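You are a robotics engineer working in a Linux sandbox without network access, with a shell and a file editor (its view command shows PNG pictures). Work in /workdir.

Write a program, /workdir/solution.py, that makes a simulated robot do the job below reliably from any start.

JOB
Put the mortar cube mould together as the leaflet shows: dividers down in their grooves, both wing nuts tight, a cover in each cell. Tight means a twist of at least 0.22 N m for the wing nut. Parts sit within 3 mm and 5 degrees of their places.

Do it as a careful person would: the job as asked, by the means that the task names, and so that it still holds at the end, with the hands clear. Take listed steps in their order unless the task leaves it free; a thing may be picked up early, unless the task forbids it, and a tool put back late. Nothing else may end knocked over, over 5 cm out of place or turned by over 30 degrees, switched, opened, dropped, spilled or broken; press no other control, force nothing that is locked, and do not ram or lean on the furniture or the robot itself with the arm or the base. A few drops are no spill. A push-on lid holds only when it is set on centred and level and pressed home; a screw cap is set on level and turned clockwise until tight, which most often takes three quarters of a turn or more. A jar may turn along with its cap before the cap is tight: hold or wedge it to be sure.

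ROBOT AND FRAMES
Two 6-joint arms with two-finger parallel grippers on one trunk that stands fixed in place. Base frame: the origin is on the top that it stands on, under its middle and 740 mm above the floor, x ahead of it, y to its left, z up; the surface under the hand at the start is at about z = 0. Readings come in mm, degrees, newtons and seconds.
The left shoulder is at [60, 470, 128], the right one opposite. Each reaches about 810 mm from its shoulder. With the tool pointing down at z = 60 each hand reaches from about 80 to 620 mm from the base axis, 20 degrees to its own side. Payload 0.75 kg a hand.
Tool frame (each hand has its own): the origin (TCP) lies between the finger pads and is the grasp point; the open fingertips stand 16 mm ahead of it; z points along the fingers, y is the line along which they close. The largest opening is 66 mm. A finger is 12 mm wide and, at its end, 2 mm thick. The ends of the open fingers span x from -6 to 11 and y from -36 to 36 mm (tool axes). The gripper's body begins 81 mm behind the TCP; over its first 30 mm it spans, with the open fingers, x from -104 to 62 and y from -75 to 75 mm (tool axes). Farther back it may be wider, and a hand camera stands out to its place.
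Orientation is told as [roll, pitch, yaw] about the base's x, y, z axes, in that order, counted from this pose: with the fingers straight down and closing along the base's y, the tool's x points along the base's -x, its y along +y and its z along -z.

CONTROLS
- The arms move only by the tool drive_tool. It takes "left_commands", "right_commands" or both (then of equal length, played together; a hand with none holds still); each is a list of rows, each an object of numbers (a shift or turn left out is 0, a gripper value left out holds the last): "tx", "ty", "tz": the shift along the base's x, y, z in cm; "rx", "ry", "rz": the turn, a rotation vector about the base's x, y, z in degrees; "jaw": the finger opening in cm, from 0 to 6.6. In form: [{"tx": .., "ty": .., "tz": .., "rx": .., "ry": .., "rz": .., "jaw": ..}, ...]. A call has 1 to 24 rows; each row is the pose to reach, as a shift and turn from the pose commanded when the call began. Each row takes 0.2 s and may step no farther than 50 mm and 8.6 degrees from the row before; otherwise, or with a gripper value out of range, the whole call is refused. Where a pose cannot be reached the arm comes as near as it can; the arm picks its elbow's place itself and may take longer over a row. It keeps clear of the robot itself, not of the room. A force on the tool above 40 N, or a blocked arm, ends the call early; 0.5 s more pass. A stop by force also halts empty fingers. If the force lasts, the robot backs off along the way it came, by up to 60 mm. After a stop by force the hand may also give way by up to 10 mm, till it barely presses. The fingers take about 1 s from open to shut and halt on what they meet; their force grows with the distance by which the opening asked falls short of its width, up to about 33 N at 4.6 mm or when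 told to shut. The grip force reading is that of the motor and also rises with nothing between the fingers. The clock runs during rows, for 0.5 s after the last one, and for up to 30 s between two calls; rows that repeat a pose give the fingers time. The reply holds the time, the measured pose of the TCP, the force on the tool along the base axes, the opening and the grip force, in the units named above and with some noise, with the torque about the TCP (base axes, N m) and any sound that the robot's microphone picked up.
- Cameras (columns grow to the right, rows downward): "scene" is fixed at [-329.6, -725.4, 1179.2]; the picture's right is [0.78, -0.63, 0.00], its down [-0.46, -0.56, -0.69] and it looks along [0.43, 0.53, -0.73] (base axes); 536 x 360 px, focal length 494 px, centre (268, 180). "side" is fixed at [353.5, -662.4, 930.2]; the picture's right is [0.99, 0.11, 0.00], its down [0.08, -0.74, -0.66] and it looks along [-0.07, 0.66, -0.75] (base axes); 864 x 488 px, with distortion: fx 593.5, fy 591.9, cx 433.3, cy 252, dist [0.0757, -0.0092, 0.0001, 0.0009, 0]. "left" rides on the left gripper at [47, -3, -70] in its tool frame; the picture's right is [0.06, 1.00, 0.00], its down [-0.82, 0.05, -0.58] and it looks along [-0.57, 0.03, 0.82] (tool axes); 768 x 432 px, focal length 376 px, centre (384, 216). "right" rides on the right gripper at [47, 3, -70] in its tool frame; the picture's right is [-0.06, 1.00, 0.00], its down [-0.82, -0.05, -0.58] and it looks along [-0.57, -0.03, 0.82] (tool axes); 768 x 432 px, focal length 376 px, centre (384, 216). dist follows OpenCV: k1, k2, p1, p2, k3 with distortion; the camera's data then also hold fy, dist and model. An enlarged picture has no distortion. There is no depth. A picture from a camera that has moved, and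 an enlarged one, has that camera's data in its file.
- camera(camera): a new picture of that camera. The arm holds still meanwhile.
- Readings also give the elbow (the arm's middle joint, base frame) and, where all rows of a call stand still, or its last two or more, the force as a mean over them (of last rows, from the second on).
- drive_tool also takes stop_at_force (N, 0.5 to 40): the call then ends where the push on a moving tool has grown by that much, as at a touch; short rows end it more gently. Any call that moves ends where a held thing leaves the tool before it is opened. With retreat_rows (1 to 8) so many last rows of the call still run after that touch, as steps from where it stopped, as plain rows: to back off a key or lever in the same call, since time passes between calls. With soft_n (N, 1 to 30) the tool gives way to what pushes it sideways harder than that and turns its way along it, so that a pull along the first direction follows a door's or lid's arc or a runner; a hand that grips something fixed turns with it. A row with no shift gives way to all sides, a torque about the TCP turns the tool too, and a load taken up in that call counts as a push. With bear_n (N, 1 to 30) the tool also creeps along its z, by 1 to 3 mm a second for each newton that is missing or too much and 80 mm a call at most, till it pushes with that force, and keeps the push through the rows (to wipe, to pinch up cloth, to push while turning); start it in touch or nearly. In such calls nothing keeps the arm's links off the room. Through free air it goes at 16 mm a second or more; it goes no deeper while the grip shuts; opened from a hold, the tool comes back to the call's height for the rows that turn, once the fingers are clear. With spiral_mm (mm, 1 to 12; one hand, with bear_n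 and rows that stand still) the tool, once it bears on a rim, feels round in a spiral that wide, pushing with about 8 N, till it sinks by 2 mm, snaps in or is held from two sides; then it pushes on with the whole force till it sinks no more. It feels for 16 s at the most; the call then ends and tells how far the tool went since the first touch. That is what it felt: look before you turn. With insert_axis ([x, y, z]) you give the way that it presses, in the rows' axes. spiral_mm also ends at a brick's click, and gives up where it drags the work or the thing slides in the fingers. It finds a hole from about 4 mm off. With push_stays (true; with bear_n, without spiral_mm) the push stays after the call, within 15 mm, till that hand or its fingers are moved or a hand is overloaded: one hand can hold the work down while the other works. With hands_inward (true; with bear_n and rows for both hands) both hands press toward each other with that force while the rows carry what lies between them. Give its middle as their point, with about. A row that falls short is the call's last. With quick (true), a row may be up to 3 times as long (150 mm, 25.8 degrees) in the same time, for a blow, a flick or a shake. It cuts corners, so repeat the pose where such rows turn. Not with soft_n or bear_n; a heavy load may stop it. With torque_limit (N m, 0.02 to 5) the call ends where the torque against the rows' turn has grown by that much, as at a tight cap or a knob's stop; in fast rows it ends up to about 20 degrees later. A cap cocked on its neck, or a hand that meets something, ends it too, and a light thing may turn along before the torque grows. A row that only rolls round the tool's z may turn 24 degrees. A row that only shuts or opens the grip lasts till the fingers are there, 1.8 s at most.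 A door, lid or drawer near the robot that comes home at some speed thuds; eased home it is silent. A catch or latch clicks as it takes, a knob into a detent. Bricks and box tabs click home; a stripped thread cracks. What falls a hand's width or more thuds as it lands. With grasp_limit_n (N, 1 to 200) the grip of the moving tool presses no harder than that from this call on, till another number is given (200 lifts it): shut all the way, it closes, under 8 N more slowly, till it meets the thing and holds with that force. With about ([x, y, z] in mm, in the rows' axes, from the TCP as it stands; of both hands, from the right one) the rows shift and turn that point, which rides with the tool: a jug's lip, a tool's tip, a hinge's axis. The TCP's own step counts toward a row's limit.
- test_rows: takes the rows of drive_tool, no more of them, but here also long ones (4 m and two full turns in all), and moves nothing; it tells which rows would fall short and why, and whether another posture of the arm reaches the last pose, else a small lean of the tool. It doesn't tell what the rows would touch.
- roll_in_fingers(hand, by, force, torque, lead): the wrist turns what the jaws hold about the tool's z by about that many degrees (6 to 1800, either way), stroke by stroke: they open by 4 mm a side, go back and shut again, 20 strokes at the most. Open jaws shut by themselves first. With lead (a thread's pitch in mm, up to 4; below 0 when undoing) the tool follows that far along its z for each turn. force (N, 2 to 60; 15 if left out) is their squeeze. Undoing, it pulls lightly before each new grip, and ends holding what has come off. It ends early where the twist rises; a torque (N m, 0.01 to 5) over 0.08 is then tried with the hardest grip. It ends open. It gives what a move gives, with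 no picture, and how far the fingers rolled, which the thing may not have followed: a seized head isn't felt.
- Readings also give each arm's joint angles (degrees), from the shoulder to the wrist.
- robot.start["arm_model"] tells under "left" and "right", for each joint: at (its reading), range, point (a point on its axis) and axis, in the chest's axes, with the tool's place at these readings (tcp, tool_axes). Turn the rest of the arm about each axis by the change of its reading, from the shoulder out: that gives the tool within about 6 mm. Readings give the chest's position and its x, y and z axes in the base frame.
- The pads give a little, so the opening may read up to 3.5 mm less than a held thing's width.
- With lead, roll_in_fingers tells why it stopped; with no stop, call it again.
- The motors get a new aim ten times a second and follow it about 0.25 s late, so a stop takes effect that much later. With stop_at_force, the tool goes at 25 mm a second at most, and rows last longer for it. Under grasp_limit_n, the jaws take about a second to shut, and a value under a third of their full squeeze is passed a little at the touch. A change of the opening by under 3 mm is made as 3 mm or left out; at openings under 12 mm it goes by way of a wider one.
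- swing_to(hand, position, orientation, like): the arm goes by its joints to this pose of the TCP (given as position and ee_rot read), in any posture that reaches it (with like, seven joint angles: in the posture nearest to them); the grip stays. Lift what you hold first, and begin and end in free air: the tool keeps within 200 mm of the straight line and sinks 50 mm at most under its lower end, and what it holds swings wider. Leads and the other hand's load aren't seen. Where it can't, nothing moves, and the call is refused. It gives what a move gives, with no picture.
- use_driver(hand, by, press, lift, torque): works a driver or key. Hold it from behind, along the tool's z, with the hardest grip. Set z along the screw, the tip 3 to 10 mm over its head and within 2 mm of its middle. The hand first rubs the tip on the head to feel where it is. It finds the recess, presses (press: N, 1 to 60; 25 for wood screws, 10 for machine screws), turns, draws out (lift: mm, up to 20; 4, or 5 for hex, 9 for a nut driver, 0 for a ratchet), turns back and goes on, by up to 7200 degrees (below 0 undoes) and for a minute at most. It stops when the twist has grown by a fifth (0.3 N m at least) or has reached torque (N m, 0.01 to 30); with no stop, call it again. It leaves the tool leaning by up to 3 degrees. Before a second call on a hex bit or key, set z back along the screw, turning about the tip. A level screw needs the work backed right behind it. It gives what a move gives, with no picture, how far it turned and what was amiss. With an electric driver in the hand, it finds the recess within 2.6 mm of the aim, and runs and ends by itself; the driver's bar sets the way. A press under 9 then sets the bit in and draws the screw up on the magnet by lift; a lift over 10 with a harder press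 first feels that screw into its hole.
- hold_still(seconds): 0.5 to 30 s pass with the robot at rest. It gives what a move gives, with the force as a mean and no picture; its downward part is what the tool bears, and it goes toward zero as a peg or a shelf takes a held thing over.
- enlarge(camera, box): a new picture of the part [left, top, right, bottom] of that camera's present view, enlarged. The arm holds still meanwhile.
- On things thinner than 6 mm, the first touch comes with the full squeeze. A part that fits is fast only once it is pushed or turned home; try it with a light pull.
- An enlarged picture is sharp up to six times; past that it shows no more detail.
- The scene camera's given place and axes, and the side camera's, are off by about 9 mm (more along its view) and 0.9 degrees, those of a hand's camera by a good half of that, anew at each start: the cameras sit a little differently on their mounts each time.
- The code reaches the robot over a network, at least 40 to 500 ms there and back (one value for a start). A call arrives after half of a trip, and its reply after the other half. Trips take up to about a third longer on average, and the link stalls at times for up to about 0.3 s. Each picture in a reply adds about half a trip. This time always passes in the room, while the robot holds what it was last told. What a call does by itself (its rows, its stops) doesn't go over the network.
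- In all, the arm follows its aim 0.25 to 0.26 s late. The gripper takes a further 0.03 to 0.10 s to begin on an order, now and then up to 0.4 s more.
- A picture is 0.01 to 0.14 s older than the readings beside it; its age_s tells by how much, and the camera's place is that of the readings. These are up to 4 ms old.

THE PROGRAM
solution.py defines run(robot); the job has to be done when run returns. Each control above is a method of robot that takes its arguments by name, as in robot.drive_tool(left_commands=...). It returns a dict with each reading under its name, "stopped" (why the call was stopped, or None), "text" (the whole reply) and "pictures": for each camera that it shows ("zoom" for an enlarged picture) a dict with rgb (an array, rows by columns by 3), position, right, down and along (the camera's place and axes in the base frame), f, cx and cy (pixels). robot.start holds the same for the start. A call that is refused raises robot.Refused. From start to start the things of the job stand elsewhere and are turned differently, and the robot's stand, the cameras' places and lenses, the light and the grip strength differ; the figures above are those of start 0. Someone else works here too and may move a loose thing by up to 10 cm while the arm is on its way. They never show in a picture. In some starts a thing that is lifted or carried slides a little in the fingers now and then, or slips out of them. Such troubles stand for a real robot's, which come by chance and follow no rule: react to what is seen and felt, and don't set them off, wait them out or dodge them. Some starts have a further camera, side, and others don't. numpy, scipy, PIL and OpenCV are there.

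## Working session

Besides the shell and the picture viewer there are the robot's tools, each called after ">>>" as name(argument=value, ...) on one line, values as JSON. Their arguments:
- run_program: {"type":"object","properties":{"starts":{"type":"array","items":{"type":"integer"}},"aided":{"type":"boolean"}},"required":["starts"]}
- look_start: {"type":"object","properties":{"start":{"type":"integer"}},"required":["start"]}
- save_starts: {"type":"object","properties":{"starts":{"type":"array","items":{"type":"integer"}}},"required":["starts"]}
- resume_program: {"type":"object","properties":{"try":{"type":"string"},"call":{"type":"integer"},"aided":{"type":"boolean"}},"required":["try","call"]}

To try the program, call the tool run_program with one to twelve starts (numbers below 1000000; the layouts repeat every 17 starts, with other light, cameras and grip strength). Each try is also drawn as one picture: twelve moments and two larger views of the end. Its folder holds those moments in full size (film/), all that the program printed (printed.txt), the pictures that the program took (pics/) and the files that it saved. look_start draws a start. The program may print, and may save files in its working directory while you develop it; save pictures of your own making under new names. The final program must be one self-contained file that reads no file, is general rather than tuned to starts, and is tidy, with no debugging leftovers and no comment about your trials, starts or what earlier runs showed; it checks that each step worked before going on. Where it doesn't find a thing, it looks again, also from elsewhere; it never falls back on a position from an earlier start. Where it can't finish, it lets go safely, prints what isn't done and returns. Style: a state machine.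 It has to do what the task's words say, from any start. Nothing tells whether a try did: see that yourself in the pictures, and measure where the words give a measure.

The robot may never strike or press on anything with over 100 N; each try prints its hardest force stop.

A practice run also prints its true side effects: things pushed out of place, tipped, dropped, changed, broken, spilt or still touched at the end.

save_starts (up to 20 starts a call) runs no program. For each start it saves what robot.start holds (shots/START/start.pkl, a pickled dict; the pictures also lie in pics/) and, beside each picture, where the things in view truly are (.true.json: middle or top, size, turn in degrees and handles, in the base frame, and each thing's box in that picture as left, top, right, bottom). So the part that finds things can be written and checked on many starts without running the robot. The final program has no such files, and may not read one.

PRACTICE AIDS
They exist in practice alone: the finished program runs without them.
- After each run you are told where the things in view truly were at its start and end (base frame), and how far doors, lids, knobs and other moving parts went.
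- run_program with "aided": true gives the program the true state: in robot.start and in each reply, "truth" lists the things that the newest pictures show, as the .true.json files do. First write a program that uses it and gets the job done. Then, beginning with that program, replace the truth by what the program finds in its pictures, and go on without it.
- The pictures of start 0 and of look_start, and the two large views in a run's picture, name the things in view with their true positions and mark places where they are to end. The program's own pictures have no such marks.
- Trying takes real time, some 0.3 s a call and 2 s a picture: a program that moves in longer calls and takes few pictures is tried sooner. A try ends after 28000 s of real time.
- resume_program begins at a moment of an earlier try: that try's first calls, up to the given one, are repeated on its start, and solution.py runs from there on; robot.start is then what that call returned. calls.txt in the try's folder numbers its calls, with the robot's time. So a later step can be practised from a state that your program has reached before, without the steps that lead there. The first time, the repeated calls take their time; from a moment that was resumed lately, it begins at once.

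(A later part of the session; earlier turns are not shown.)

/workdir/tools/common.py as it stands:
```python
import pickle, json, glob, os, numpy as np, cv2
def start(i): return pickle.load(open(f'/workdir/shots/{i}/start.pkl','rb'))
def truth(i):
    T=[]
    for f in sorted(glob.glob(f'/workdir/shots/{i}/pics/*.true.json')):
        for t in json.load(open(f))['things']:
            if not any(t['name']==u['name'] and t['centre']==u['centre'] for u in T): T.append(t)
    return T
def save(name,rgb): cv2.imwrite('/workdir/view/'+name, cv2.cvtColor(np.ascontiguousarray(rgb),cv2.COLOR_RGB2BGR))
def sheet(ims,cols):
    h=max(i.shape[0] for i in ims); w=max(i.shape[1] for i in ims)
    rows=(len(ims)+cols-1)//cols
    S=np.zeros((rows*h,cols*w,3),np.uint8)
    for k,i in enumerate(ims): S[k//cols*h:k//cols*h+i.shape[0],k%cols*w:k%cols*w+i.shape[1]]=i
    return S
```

View /workdir/view/sc1.png

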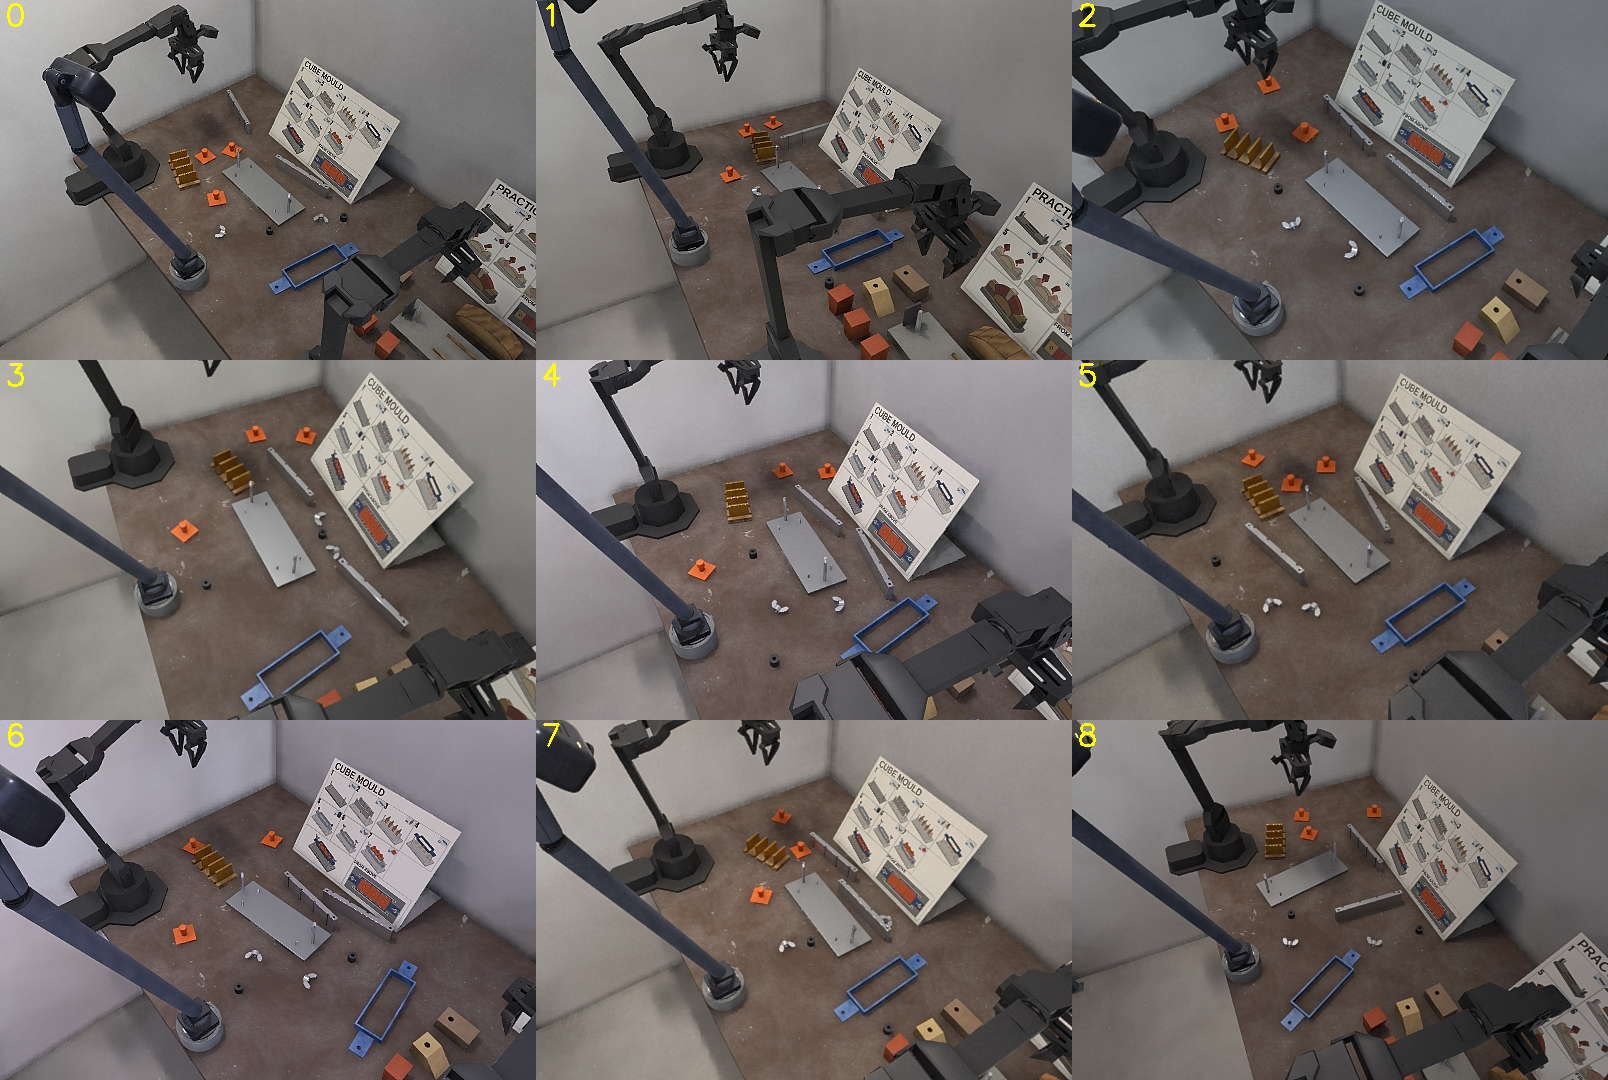

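View /workdir/view/sc2.png

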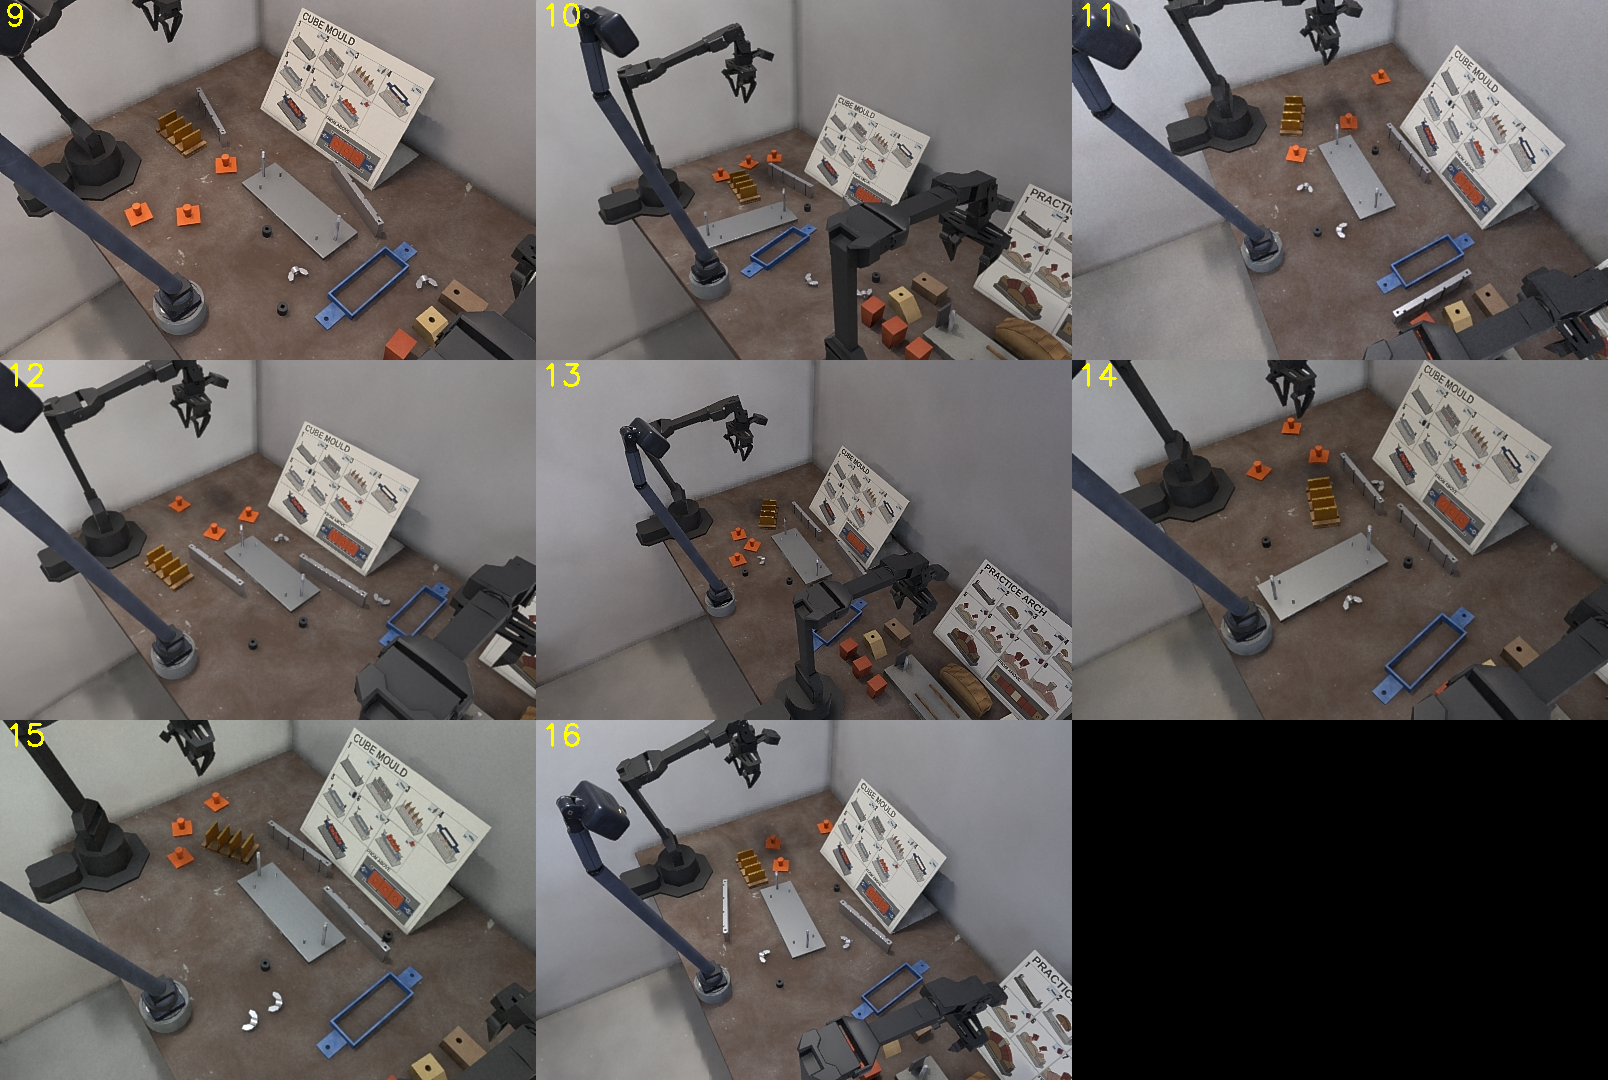

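```bash
cd /workdir; cat > solution.py <<'EOF'
import numpy as np, cv2, time
def run(robot):
    def z(cam, box, name):
        t=time.time()
        r=robot.enlarge(camera=cam, box=box)
        p=r['pictures']['zoom']
        print(name, p['rgb'].shape, {k:v for k,v in p.items() if k!='rgb'}, r.get('time_s'), time.time()-t)
        cv2.imwrite(name+'.png', p['rgb'][:,:,::-1])
        return r
    r=z('scene',[255,0,455,185],'leaf_all'); print(r['text']); print(list(r))
    z('scene',[265,10,365,80],'leaf_a')
    z('scene',[330,35,440,115],'leaf_b')
    z('scene',[260,60,360,135],'leaf_c')
    z('scene',[310,85,410,180],'leaf_d')
    z('scene',[220,150,360,260],'plate')
    z('scene',[195,200,300,270],'nuts')
    z('scene',[135,105,235,180],'div')
    z('scene',[320,220,440,305],'collar')
    z('scene',[245,80,390,220],'walls')
    print([a for a in dir(robot) if not a.startswith('_')])
EOF
```

```text
(no output)
```

>>> run_program(starts=[2])

```text
start 2: the program ran to its end; ended at 3 s after 10 calls; force stops 0; side effects: none; picture: runs/002_start2/film.png
truly, at the start (base frame, mm): mould plate middle [345.0, 42.0, 49.0], turned 88.0 degrees; mould wall middle [493.0, 240.0, 25.0], turned -100.0 degrees; mould wall middle [475.0, -25.0, 25.0], turned 87.0 degrees; divider middle [231.0, 402.0, 31.0], turned -71.0 degrees; divider middle [243.0, 368.0, 31.0], turned -71.0 degrees; divider middle [255.0, 334.0, 31.0], turned -71.0 degrees; divider middle [267.0, 300.0, 31.0], turned -71.0 degrees; filling collar middle [391.0, -209.0, 10.0], turned 169.0 degrees; spacer middle [230.0, 215.0, 10.0], turned 120.0 degrees; spacer middle [186.0, -112.0, 10.0], turned -54.0 degrees; cell cover middle [403.0, 310.0, 20.0], turned 8.0 degrees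; cell cover middle [269.0, 485.0, 20.0], turned -111.0 degrees; cell cover middle [448.0, 521.0, 20.0], turned -17.0 degrees; wing nut middle [242.0, -32.0, 9.0], turned -150.0 degrees; wing nut middle [189.0, 114.0, 9.0], turned 159.0 degrees; pier brick middle [438.0, -359.0, 17.0], turned 93.0 degrees
truly, at the end (base frame, mm): mould plate middle [345.0, 42.0, 49.0], turned 88.0 degrees; mould wall middle [493.0, 240.0, 25.0], turned -100.0 degrees; mould wall middle [475.0, -25.0, 25.0], turned 87.0 degrees; divider middle [231.0, 402.0, 31.0], turned -71.0 degrees; divider middle [243.0, 368.0, 31.0], turned -71.0 degrees; divider middle [255.0, 334.0, 31.0], turned -71.0 degrees; divider middle [267.0, 300.0, 31.0], turned -71.0 degrees; filling collar middle [391.0, -209.0, 10.0], turned 169.0 degrees; spacer middle [230.0, 215.0, 10.0], turned 120.0 degrees; spacer middle [186.0, -112.0, 10.0], turned -54.0 degrees; cell cover middle [403.0, 310.0, 20.0], turned 8.0 degrees; cell cover middle [269.0, 485.0, 20.0], turned -111.0 degrees; cell cover middle [448.0, 521.0, 20.0], turned -17.0 degrees; wing nut middle [242.0, -32.0, 9.0], turned -150.0 degrees; wing nut middle [189.0, 114.0, 9.0], turned 159.0 degrees; pier brick middle [438.0, -359.0, 17.0], turned 93.0 degrees
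ay([-162.3, -408.5, 1003.4]), 'right': array([ 0.7278, -0.6858,  0.    ]), 'down': array([-0.5526, -0.5865, -0.5921]), 'along': array([ 0.4061,  0.431 , -0.8058]), 'f': 2543.4, 'cx': 26.3, 'cy': 874.3, 'age_s': 0.126} None 0.24542236328125
leaf_b (360, 536, 3) {'position': array([-162.3, -408.5, 1003.4]), 'right': array([ 0.7278, -0.6858,  0.    ]), 'down': array([-0.5526, -0.5865, -0.5921]), 'along': array([ 0.4061,  0.431 , -0.8058]), 'f': 2225.5, 'cx': -258.5, 'cy': 652.5, 'age_s': 0.113} None 0.245941162109375
leaf_c (360, 536, 3) {'position': array([-162.3, -408.5, 1003.4]), 'right': array([ 0.7278, -0.6858,  0.    ]), 'down': array([-0.5526, -0.5865, -0.5921]), 'along': array([ 0.4061,  0.431 , -0.8058]), 'f': 2373.8, 'cx': 66.4, 'cy': 576.0, 'age_s': 0.112} None 0.27285003662109375
leaf_d (360, 536, 3) {'position': array([-162.3, -408.5, 1003.4]), 'right': array([ 0.7278, -0.6858,  0.    ]), 'down': array([-0.5526, -0.5865, -0.5921]), 'along': array([ 0.4061,  0.431 , -0.8058]), 'f': 1874.1, 'cx': -80.6, 'cy': 360.0, 'age_s': 0.129} None 0.26469945907592773
plate (360, 536, 3) {'position': array([-162.3, -408.5, 1003.4]), 'right': array([ 0.7278, -0.6858,  0.    ]), 'down': array([-0.5526, -0.5865, -0.5921]), 'along': array([ 0.4061,  0.431 , -0.8058]), 'f': 1618.5, 'cx': 196.0, 'cy': 98.2, 'age_s': 0.125} None 0.2462460994720459
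nuts (360, 536, 3) {'position': array([-162.3, -408.5, 1003.4]), 'right': array([ 0.7278, -0.6858,  0.    ]), 'down': array([-0.5526, -0.5865, -0.5921]), 'along': array([ 0.4061,  0.431 , -0.8058]), 'f': 2524.5, 'cx': 372.6, 'cy': -100.8, 'age_s': 0.111} None 0.26189661026000977
div (360, 536, 3) {'position': array([-162.3, -408.5, 1003.4]), 'right': array([ 0.7278, -0.6858,  0.    ]), 'down': array([-0.5526, -0.5865, -0.5921]), 'along': array([ 0.4061,  0.431 , -0.8058]), 'f': 2373.8, 'cx': 666.4, 'cy': 360.0, 'age_s': 0.131} None 0.22712469100952148
collar (360, 536, 3) {'position': array([-162.3, -408.5, 1003.4]), 'right': array([ 0.7278, -0.6858,  0.    ]), 'down': array([-0.5526, -0.5865, -0.5921]), 'along': array([ 0.4061,  0.431 , -0.8058]), 'f': 2094.5, 'cx': -206.4, 'cy': -169.4, 'age_s': 0.108} None 0.2254047393798828
walls (360, 536, 3) {'position': array([-162.3, -408.5, 1003.4]), 'right': array([ 0.7278, -0.6858,  0.    ]), 'down': array([-0.5526, -0.5865, -0.5921]), 'along': array([ 0.4061,  0.431 , -0.8058]), 'f': 1271.7, 'cx': 140.7, 'cy': 257.1, 'age_s': 0.107} None 0.24248719215393066
['Refused', 'start']
```

```bash
cd /workdir; ls -R runs/002_start2 | head -60; head -20 runs/002_start2/printed.txt; cat runs/002_start2/calls.txt; cd tools; python3 -c "
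from common import *
d='/workdir/runs/002_start2/'
import glob
def L(n):
    f=glob.glob(d+'**/'+n+'.png',recursive=True)[0]
    return cv2.resize(cv2.imread(f)[:,:,::-1],None,fx=1.5,fy=1.5,interpolation=cv2.INTER_CUBIC)
save('a.png',sheet([L(n) for n in ['leaf_a','leaf_b','leaf_c','leaf_d']],2))
save('b.png',sheet([L(n) for n in ['plate','nuts','div','collar','walls','leaf_all']],2))
"
```

```text
runs/002_start2:
calls.txt
collar.png
div.png
film
film.png
leaf_a.png
leaf_all.png
leaf_b.png
leaf_c.png
leaf_d.png
nuts.png
pics
plate.png
printed.txt
solution.py
walls.png

runs/002_start2/film:
00_0s.png
01_0s.png
02_0s.png
03_0s.png
04_0s.png
05_0s.png
06_3s.png
07_3s.png
08_3s.png
09_3s.png
10_3s.png
11_3s.png

runs/002_start2/pics:
000_left.json
000_left.png
000_right.json
000_right.png
000_scene.json
000_scene.png
000_side.json
000_side.png
001_zoom.json
001_zoom.png
002_zoom.json
002_zoom.png
003_zoom.json
003_zoom.png
004_zoom.json
004_zoom.png
005_zoom.json
005_zoom.png
006_zoom.json
006_zoom.png
007_zoom.json
007_zoom.png
008_zoom.json
008_zoom.png
009_zoom.json
009_zoom.png
010_zoom.json
leaf_all (360, 536, 3) {'position': array([-162.3, -408.5, 1003.4]), 'right': array([ 0.7278, -0.6858,  0.    ]), 'down': array([-0.5526, -0.5865, -0.5921]), 'along': array([ 0.4061,  0.431 , -0.8058]), 'f': 962.4, 'cx': 98.7, 'cy': 350.3, 'age_s': 0.13} None 0.3102085590362549
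1.95 times; it has an f, cx and cy of its own
['stopped', 'text', '1.95 times; it has an f, cx and cy of its own', 'pictures']
leaf_a (360, 536, 3) {'position': array([-162.3, -408.5, 1003.4]), 'right': array([ 0.7278, -0.6858,  0.    ]), 'down': array([-0.5526, -0.5865, -0.5921]), 'along': array([ 0.4061,  0.431 , -0.8058]), 'f': 2543.4, 'cx': 26.3, 'cy': 874.3, 'age_s': 0.126} None 0.24542236328125
leaf_b (360, 536, 3) {'position': array([-162.3, -408.5, 1003.4]), 'right': array([ 0.7278, -0.6858,  0.    ]), 'down': array([-0.5526, -0.5865, -0.5921]), 'along': array([ 0.4061,  0.431 , -0.8058]), 'f': 2225.5, 'cx': -258.5, 'cy': 652.5, 'age_s': 0.113} None 0.245941162109375
leaf_c (360, 536, 3) {'position': array([-162.3, -408.5, 1003.4]), 'right': array([ 0.7278, -0.6858,  0.    ]), 'down': array([-0.5526, -0.5865, -0.5921]), 'along': array([ 0.4061,  0.431 , -0.8058]), 'f': 2373.8, 'cx': 66.4, 'cy': 576.0, 'age_s': 0.112} None 0.27285003662109375
leaf_d (360, 536, 3) {'position': array([-162.3, -408.5, 1003.4]), 'right': array([ 0.7278, -0.6858,  0.    ]), 'down': array([-0.5526, -0.5865, -0.5921]), 'along': array([ 0.4061,  0.431 , -0.8058]), 'f': 1874.1, 'cx': -80.6, 'cy': 360.0, 'age_s': 0.129} None 0.26469945907592773
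plate (360, 536, 3) {'position': array([-162.3, -408.5, 1003.4]), 'right': array([ 0.7278, -0.6858,  0.    ]), 'down': array([-0.5526, -0.5865, -0.5921]), 'along': array([ 0.4061,  0.431 , -0.8058]), 'f': 1618.5, 'cx': 196.0, 'cy': 98.2, 'age_s': 0.125} None 0.2462460994720459
nuts (360, 536, 3) {'position': array([-162.3, -408.5, 1003.4]), 'right': array([ 0.7278, -0.6858,  0.    ]), 'down': array([-0.5526, -0.5865, -0.5921]), 'along': array([ 0.4061,  0.431 , -0.8058]), 'f': 2524.5, 'cx': 372.6, 'cy': -100.8, 'age_s': 0.111} None 0.26189661026000977
div (360, 536, 3) {'position': array([-162.3, -408.5, 1003.4]), 'right': array([ 0.7278, -0.6858,  0.    ]), 'down': array([-0.5526, -0.5865, -0.5921]), 'along': array([ 0.4061,  0.431 , -0.8058]), 'f': 2373.8, 'cx': 666.4, 'cy': 360.0, 'age_s': 0.131} None 0.22712469100952148
collar (360, 536, 3) {'position': array([-162.3, -408.5, 1003.4]), 'right': array([ 0.7278, -0.6858,  0.    ]), 'down': array([-0.5526, -0.5865, -0.5921]), 'along': array([ 0.4061,  0.431 , -0.8058]), 'f': 2094.5, 'cx': -206.4, 'cy': -169.4, 'age_s': 0.108} None 0.2254047393798828
walls (360, 536, 3) {'position': array([-162.3, -408.5, 1003.4]), 'right': array([ 0.7278, -0.6858,  0.    ]), 'down': array([-0.5526, -0.5865, -0.5921]), 'along': array([ 0.4061,  0.431 , -0.8058]), 'f': 1271.7, 'cx': 140.7, 'cy': 257.1, 'age_s': 0.107} None 0.24248719215393066
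['Refused', 'start']
1 0.2 s enlarge
2 0.5 s enlarge
3 0.8 s enlarge
4 1.1 s enlarge
5 1.5 s enlarge
6 1.8 s enlarge
7 2.1 s enlarge
8 2.4 s enlarge
9 2.7 s enlarge
10 3.0 s enlarge
```

View /workdir/view/a.png

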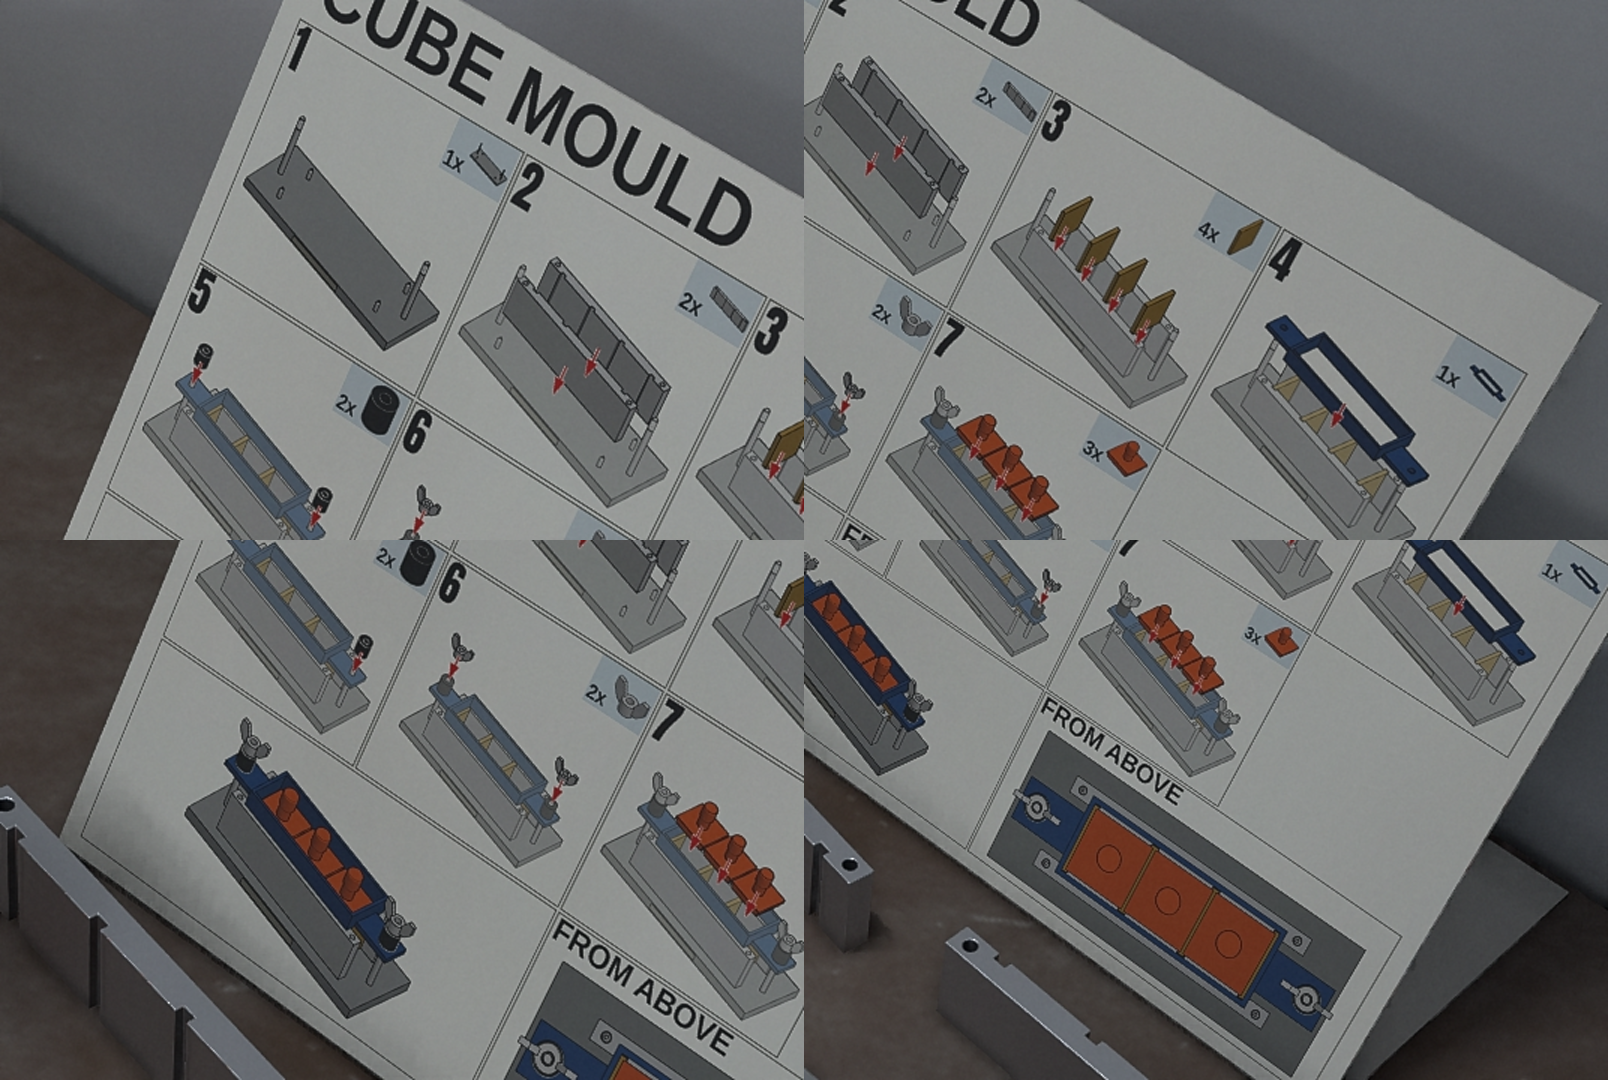

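View /workdir/view/b.png

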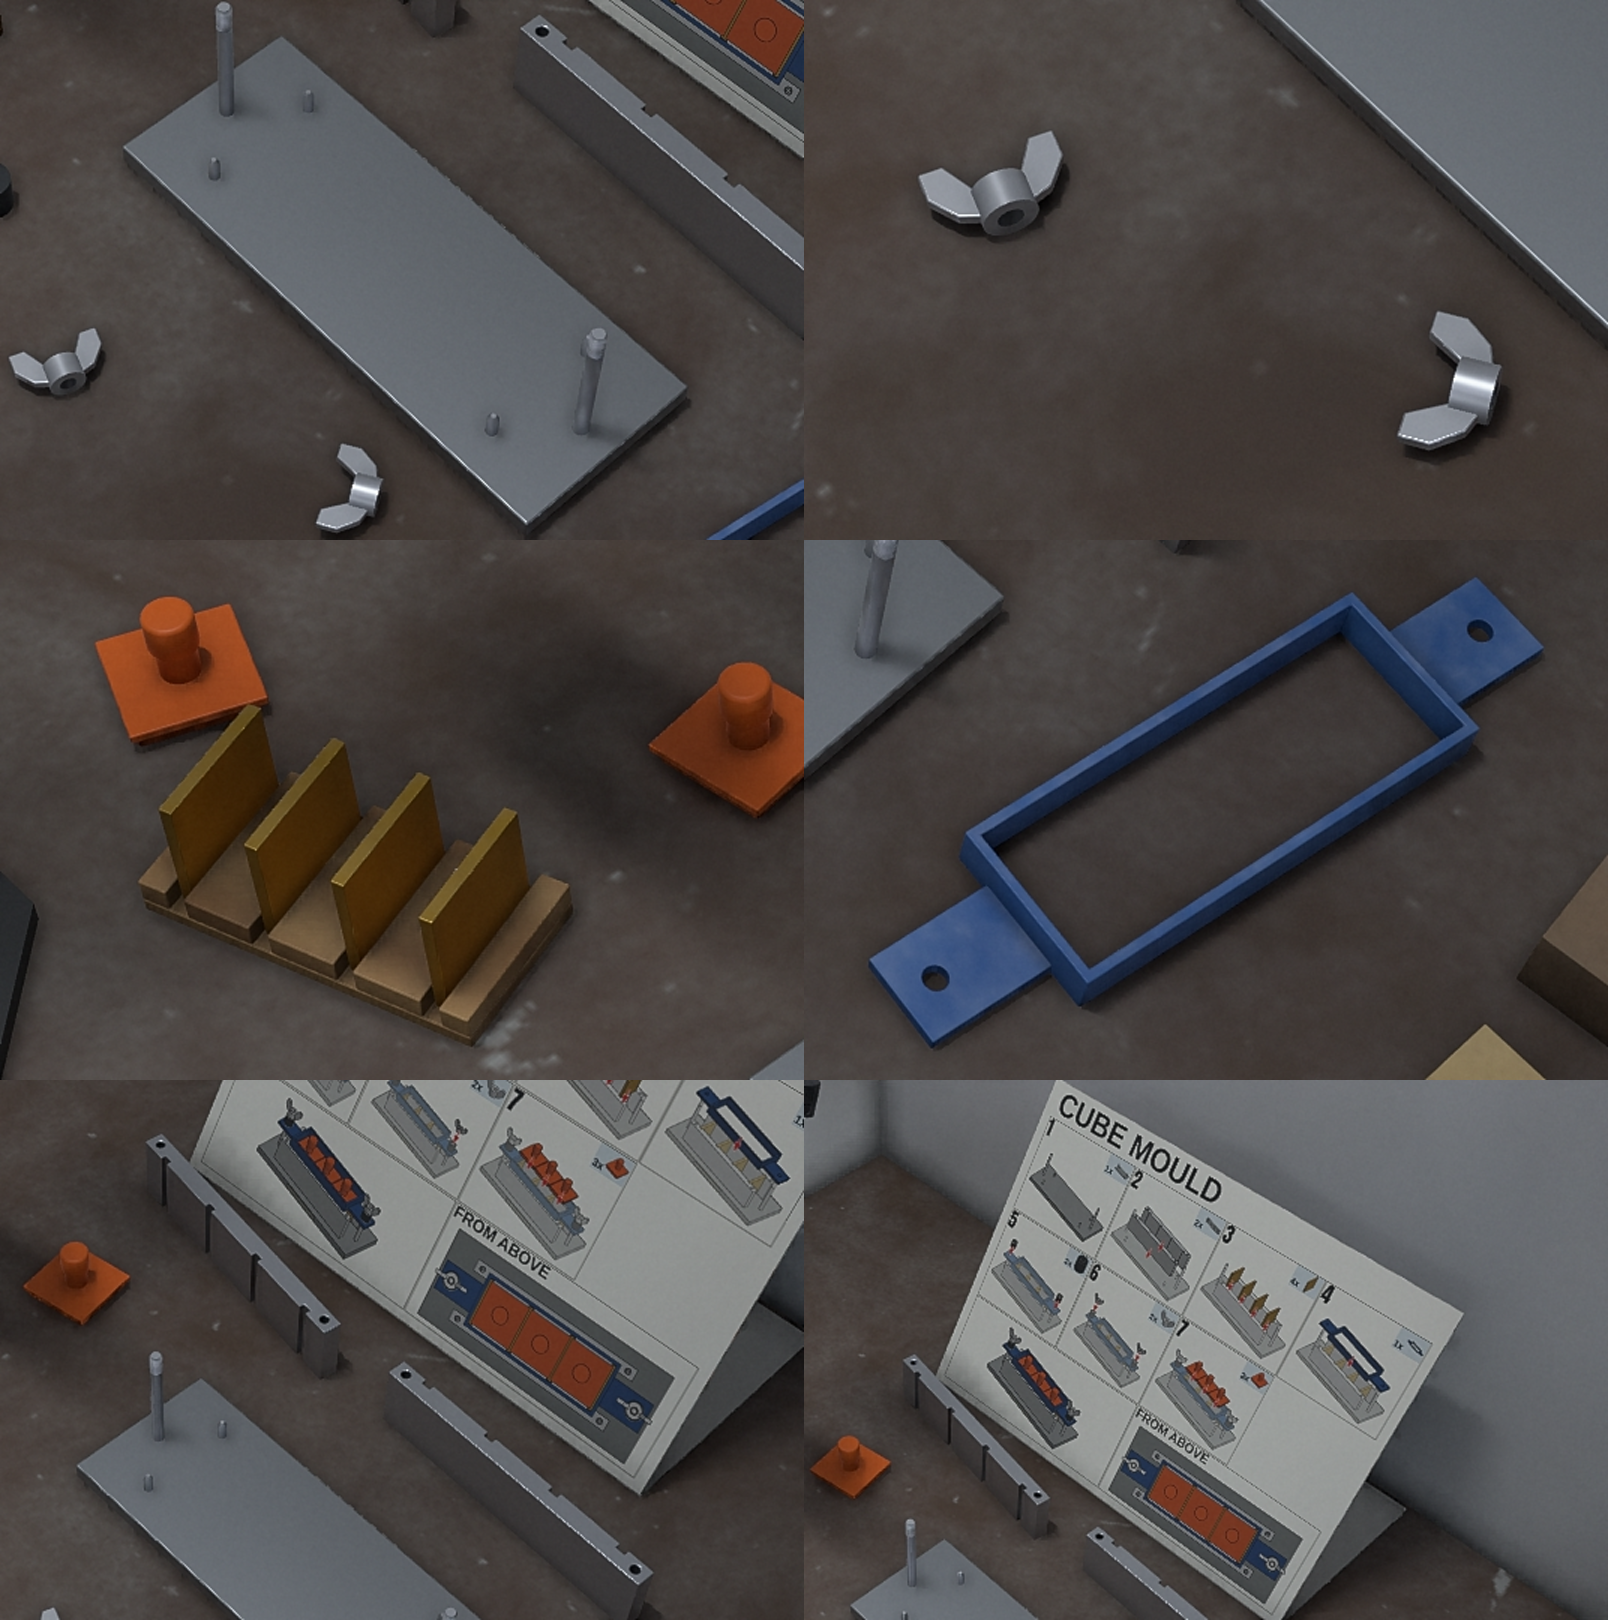

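View /workdir/runs/002_start2/film.png

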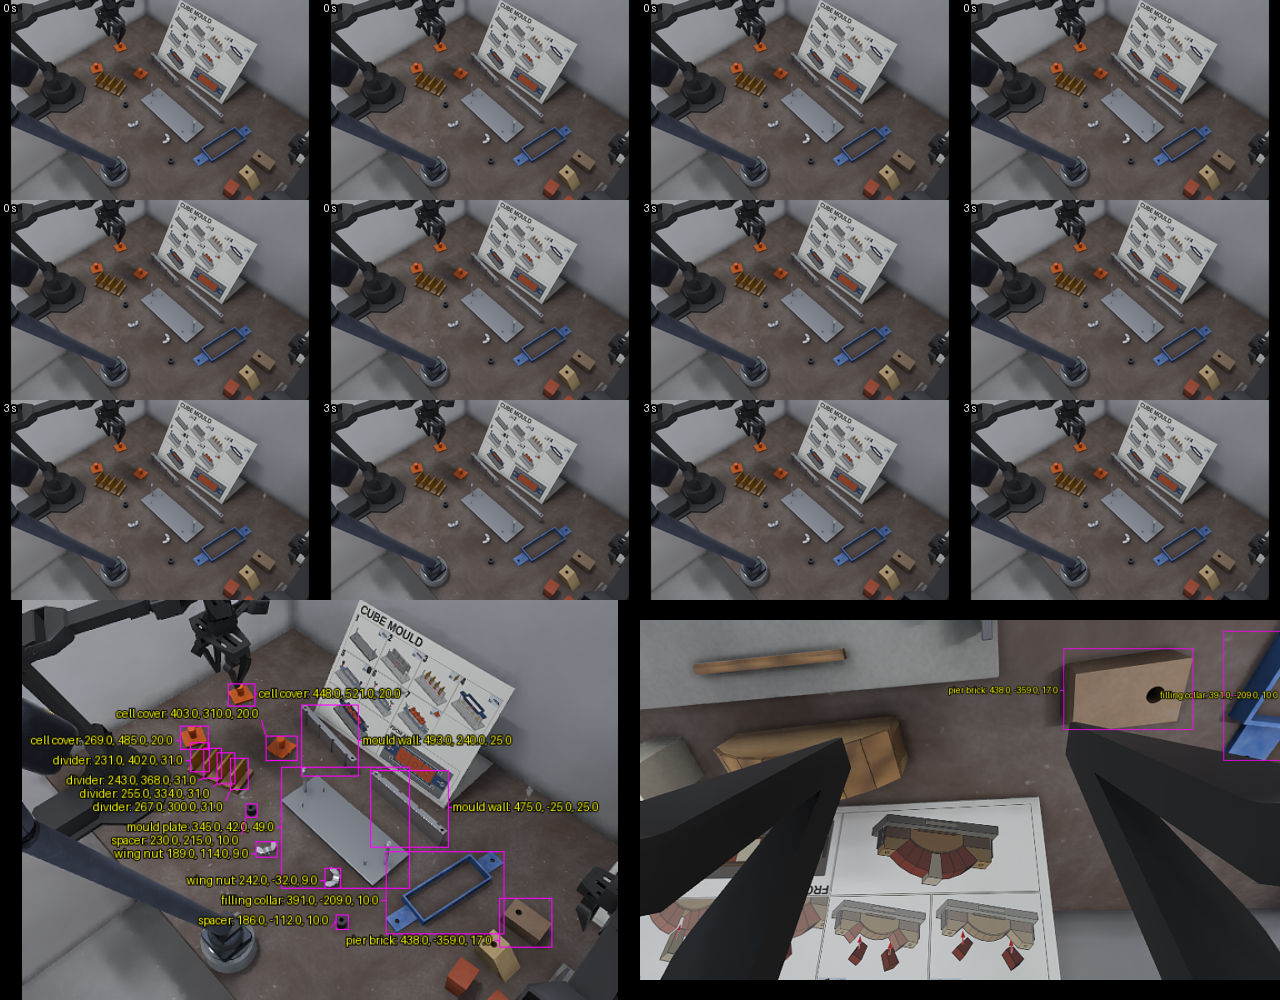

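```bash
cd /workdir; mkdir -p exp; cat > exp/base.py <<'EOF'
import numpy as np, cv2, time, pickle
from scipy.spatial.transform import Rotation as Rot
R0=np.diag([-1.,1,-1])
def rpy(a): return Rot.from_euler('xyz',a,degrees=True).as_matrix()@R0
def rv(v): return Rot.from_rotvec(v,degrees=True).as_matrix()
def lg(R): return Rot.from_matrix(R).as_rotvec(degrees=True)
LOG=[]
class Arm:
    def __init__(s,robot,h):
        s.r=robot; s.h=h; s.last=robot.start
        s.p=np.array(robot.start[h+'_position']); s.R=rpy(robot.start[h+'_ee_rot'])
    def pos(s): return np.array(s.last[s.h+'_position'])
    def rot(s): return rpy(s.last[s.h+'_ee_rot'])
    def go(s,p=None,R=None,jaw=None,step=40,astep=7,hold=1,tag='',**kw):
        p=s.p if p is None else np.array(p,float); R=s.R if R is None else R
        while True:
            d=p-s.p; w=lg(R@s.R.T)
            n=max(1,int(np.ceil(max(np.linalg.norm(d)/step,np.linalg.norm(w)/astep))))
            m=min(n,24-hold); rows=[]
            for k in list(range(1,m+1))+[m]*(hold if m==n else 0):
                f=k/n; row=dict(zip(('tx','ty','tz','rx','ry','rz'),map(float,np.r_[d*f/10,w*f])))
                if jaw is not None: row['jaw']=jaw/10
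                rows.append(row)
            t=time.time()
            s.last=s.r.drive_tool(**{s.h+'_commands':rows},**kw)
            s.p=s.p+d*m/n; s.R=rv(w*m/n)@s.R
            if m==n or s.last['stopped']: break
        L=s.last
        print(tag,s.h,'t',L['time_s'],'cmd',s.p.round(1),'err',(s.pos()-s.p).round(1),lg(s.rot()@s.R.T).round(1),'F',L[s.h+'_force'],'gap',L[s.h+'_finger_gap'],L['stopped'],'rt %.1f'%(time.time()-t))
        LOG.append(dict(kind='move',tag=tag,hand=s.h,p=s.p.copy(),R=s.R.copy(),reply=L))
        return L
def zoom(robot,cam,box,tag=''):
    r=robot.enlarge(camera=cam,box=[float(b) for b in box]); LOG.append(dict(kind='zoom',cam=cam,tag=tag,reply=r)); return r
def shot(robot,cam,tag=''):
    r=robot.camera(camera=cam); LOG.append(dict(kind='shot',cam=cam,tag=tag,reply=r)); return r
def proj(c,P):
    d=np.array(P)-c['position']; z=d@c['along']; return np.array([c['cx']+c['f']*(d@c['right'])/z,c['cy']+c['f']*(d@c['down'])/z])
def zoom_at(robot,cam,c,P,k,tag=''):
    h,w=c['rgb'].shape[:2]; u,v=proj(c,P); u=np.clip(u,w/k/2,w-w/k/2); v=np.clip(v,h/k/2,h-h/k/2)
    return zoom(robot,cam,[u-w/k/2,v-h/k/2,u+w/k/2,v+h/k/2],tag)
def dump(robot): pickle.dump(dict(start=robot.start,log=LOG),open('log.pkl','wb'))
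EOF
cat > exp/e1.py <<'EOF'
def run(robot):
    S=robot.start; print([ (t['name'],t['centre'],t['yaw']) for t in S['truth']][:3] if isinstance(S['truth'],list) else S['truth'])
    L=Arm(robot,'left'); R=Arm(robot,'right')
    for cam in ('scene','side'):
        for t in S['truth']:
            if t['name'] in('pier brick',): continue
            zoom_at(robot,cam,S['pictures'][cam],t['centre'],3 if t['size'][0]>100 else 6,t['name'])
        for P in ([345,160,40],[341,-80,40],[510,340,40],[475,140,40],[480,70,40],[470,-120,40],[270,-185,10],[510,-233,10]):
            zoom_at(robot,cam,S['pictures'][cam],P,6,'det')
    r=L.go([300,200,250],rpy([0,0,0]),tag='a'); print(r['text']); print(list(r['pictures']))
    r=L.go([320,120,170],rpy([0,0,-90]),tag='b')
    r=robot.hold_still(seconds=2); print(r['left_position'],r['left_ee_rot'],r['left_force'])
    r=robot.hold_still(seconds=10); print(r['left_position'],r['left_ee_rot'],r['left_force'])
    r=shot(robot,'left'); print(r['text'])
    for ax in range(3):
        for sg in (1,-1):
            for k in range(8):
                L.go(L.p+np.eye(3)[ax]*sg*1.5,tag='s%d'%ax)
    dump(robot)
EOF
cat exp/base.py exp/e1.py > solution.py
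```

```text
(no output)
```

>>> run_program(starts=[2], aided=true)

```text
start 2: the program ran to its end; ended at 87 s after 99 calls; force stops 0; side effects: none; picture: runs/003_start2/film.png
truly, at the start (base frame, mm): mould plate middle [345.0, 42.0, 49.0], turned 88.0 degrees; mould wall middle [493.0, 240.0, 25.0], turned -100.0 degrees; mould wall middle [475.0, -25.0, 25.0], turned 87.0 degrees; divider middle [231.0, 402.0, 31.0], turned -71.0 degrees; divider middle [243.0, 368.0, 31.0], turned -71.0 degrees; divider middle [255.0, 334.0, 31.0], turned -71.0 degrees; divider middle [267.0, 300.0, 31.0], turned -71.0 degrees; filling collar middle [391.0, -209.0, 10.0], turned 169.0 degrees; spacer middle [230.0, 215.0, 10.0], turned 120.0 degrees; spacer middle [186.0, -112.0, 10.0], turned -54.0 degrees; cell cover middle [403.0, 310.0, 20.0], turned 8.0 degrees; cell cover middle [269.0, 485.0, 20.0], turned -111.0 degrees; cell cover middle [448.0, 521.0, 20.0], turned -17.0 degrees; wing nut middle [242.0, -32.0, 9.0], turned -150.0 degrees; wing nut middle [189.0, 114.0, 9.0], turned 159.0 degrees; pier brick middle [438.0, -359.0, 17.0], turned 93.0 degrees
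truly, at the end (base frame, mm): mould plate middle [345.0, 42.0, 49.0], turned 88.0 degrees; mould wall middle [493.0, 240.0, 25.0], turned -100.0 degrees; mould wall middle [475.0, -25.0, 25.0], turned 87.0 degrees; divider middle [231.0, 402.0, 31.0], turned -71.0 degrees; divider middle [243.0, 368.0, 31.0], turned -71.0 degrees; divider middle [255.0, 334.0, 31.0], turned -71.0 degrees; divider middle [267.0, 300.0, 31.0], turned -71.0 degrees; filling collar middle [391.0, -209.0, 10.0], turned 169.0 degrees; spacer middle [230.0, 215.0, 10.0], turned 120.0 degrees; spacer middle [186.0, -112.0, 10.0], turned -54.0 degrees; cell cover middle [403.0, 310.0, 20.0], turned 8.0 degrees; cell cover middle [269.0, 485.0, 20.0], turned -111.0 degrees; cell cover middle [448.0, 521.0, 20.0], turned -17.0 degrees; wing nut middle [242.0, -32.0, 9.0], turned -150.0 degrees; wing nut middle [189.0, 114.0, 9.0], turned 159.0 degrees; pier brick middle [438.0, -359.0, 17.0], turned 93.0 degrees
5 170. ] err [ -0.1   2.5 -11.1] [0.8 1.6 0.1] F [-2.9, 5.4, -7.8] gap 66.0 None rt 0.2
s1 left t 64.7 cmd [320. 126. 170.] err [-0.3  2.5 -9.5] [0.6 1.4 0.1] F [-4.2, 7.4, -7.6] gap 66.0 None rt 0.2
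s1 left t 65.8 cmd [320.  124.5 170. ] err [-0.4  2.4 -7.6] [0.4 1.2 0.2] F [-6.0, 8.2, -6.3] gap 66.0 None rt 0.2
s1 left t 66.9 cmd [320. 123. 170.] err [-0.6  2.5 -6.1] [0.2 1.1 0.2] F [-7.5, 11.0, -7.3] gap 66.0 None rt 0.2
s1 left t 68.0 cmd [320.  121.5 170. ] err [-0.6  2.9 -4.4] [0.1 1.  0.2] F [-7.4, 11.2, -5.1] gap 66.0 None rt 0.3
s1 left t 69.1 cmd [320. 120. 170.] err [-0.9  3.6 -3.4] [-0.1  0.9  0.2] F [-9.0, 12.3, -5.9] gap 66.0 None rt 0.2
s2 left t 70.3 cmd [320.  120.  171.5] err [-0.8  3.  -3.2] [-0.1  0.9  0.2] F [-7.2, 11.5, -5.7] gap 66.0 None rt 0.2
s2 left t 71.4 cmd [320. 120. 173.] err [-0.6  2.8 -3. ] [-0.1  0.9  0.2] F [-9.4, 13.2, -7.5] gap 66.0 None rt 0.2
s2 left t 72.5 cmd [320.  120.  174.5] err [-0.6  2.6 -3.8] [-0.1  0.9  0.2] F [-9.7, 12.6, -7.3] gap 66.0 None rt 0.2
s2 left t 73.6 cmd [320. 120. 176.] err [-0.6  2.6 -4.4] [-0.   1.   0.2] F [-8.1, 11.9, -6.5] gap 66.0 None rt 0.3
s2 left t 74.7 cmd [320.  120.  177.5] err [-0.7  2.7 -5.4] [-0.   1.   0.2] F [-8.6, 11.3, -6.7] gap 66.0 None rt 0.2
s2 left t 75.8 cmd [320. 120. 179.] err [-0.7  2.7 -5.3] [0.1 1.  0.2] F [-7.5, 11.5, -6.8] gap 66.0 None rt 0.2
s2 left t 76.9 cmd [320.  120.  180.5] err [-1.1  2.8 -4.7] [0.1 1.1 0.2] F [-7.8, 11.0, -7.0] gap 66.0 None rt 0.2
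s2 left t 78.0 cmd [320. 120. 182.] err [-1.2  2.8 -5.7] [0.2 1.1 0.2] F [-7.2, 11.0, -6.0] gap 66.0 None rt 0.2
s2 left t 79.2 cmd [320.  120.  180.5] err [-0.9  2.5 -4. ] [0.2 1.1 0.2] F [-4.8, 6.4, -2.1] gap 66.0 None rt 0.3
s2 left t 80.2 cmd [320. 120. 179.] err [-0.9  2.4 -2.5] [0.1 1.1 0.2] F [-0.9, 1.8, 0.2] gap 66.0 None rt 0.2
s2 left t 81.4 cmd [320.  120.  177.5] err [-0.3  1.6 -1.2] [-0.1  0.9  0.2] F [0.1, 0.3, 2.8] gap 66.0 None rt 0.2
s2 left t 82.5 cmd [320. 120. 176.] err [0.  1.  0.2] [-0.3  0.8  0.2] F [3.1, -3.5, 6.2] gap 66.0 None rt 0.2
s2 left t 83.6 cmd [320.  120.  174.5] err [0.  1.  0.1] [-0.3  0.8  0.2] F [4.7, -5.5, 6.3] gap 66.0 None rt 0.2
s2 left t 84.7 cmd [320. 120. 173.] err [-0.1  1.2  0.1] [-0.3  0.8  0.2] F [4.5, -5.0, 6.1] gap 66.0 None rt 0.3
s2 left t 85.8 cmd [320.  120.  171.5] err [0.  1.1 0.1] [-0.3  0.7  0.2] F [3.5, -4.7, 5.9] gap 66.0 None rt 0.2
s2 left t 86.9 cmd [320. 120. 170.] err [-0.3  1.2  0.5] [-0.3  0.8  0.2] F [1.9, -1.9, 3.8] gap 66.0 None rt 0.2
```

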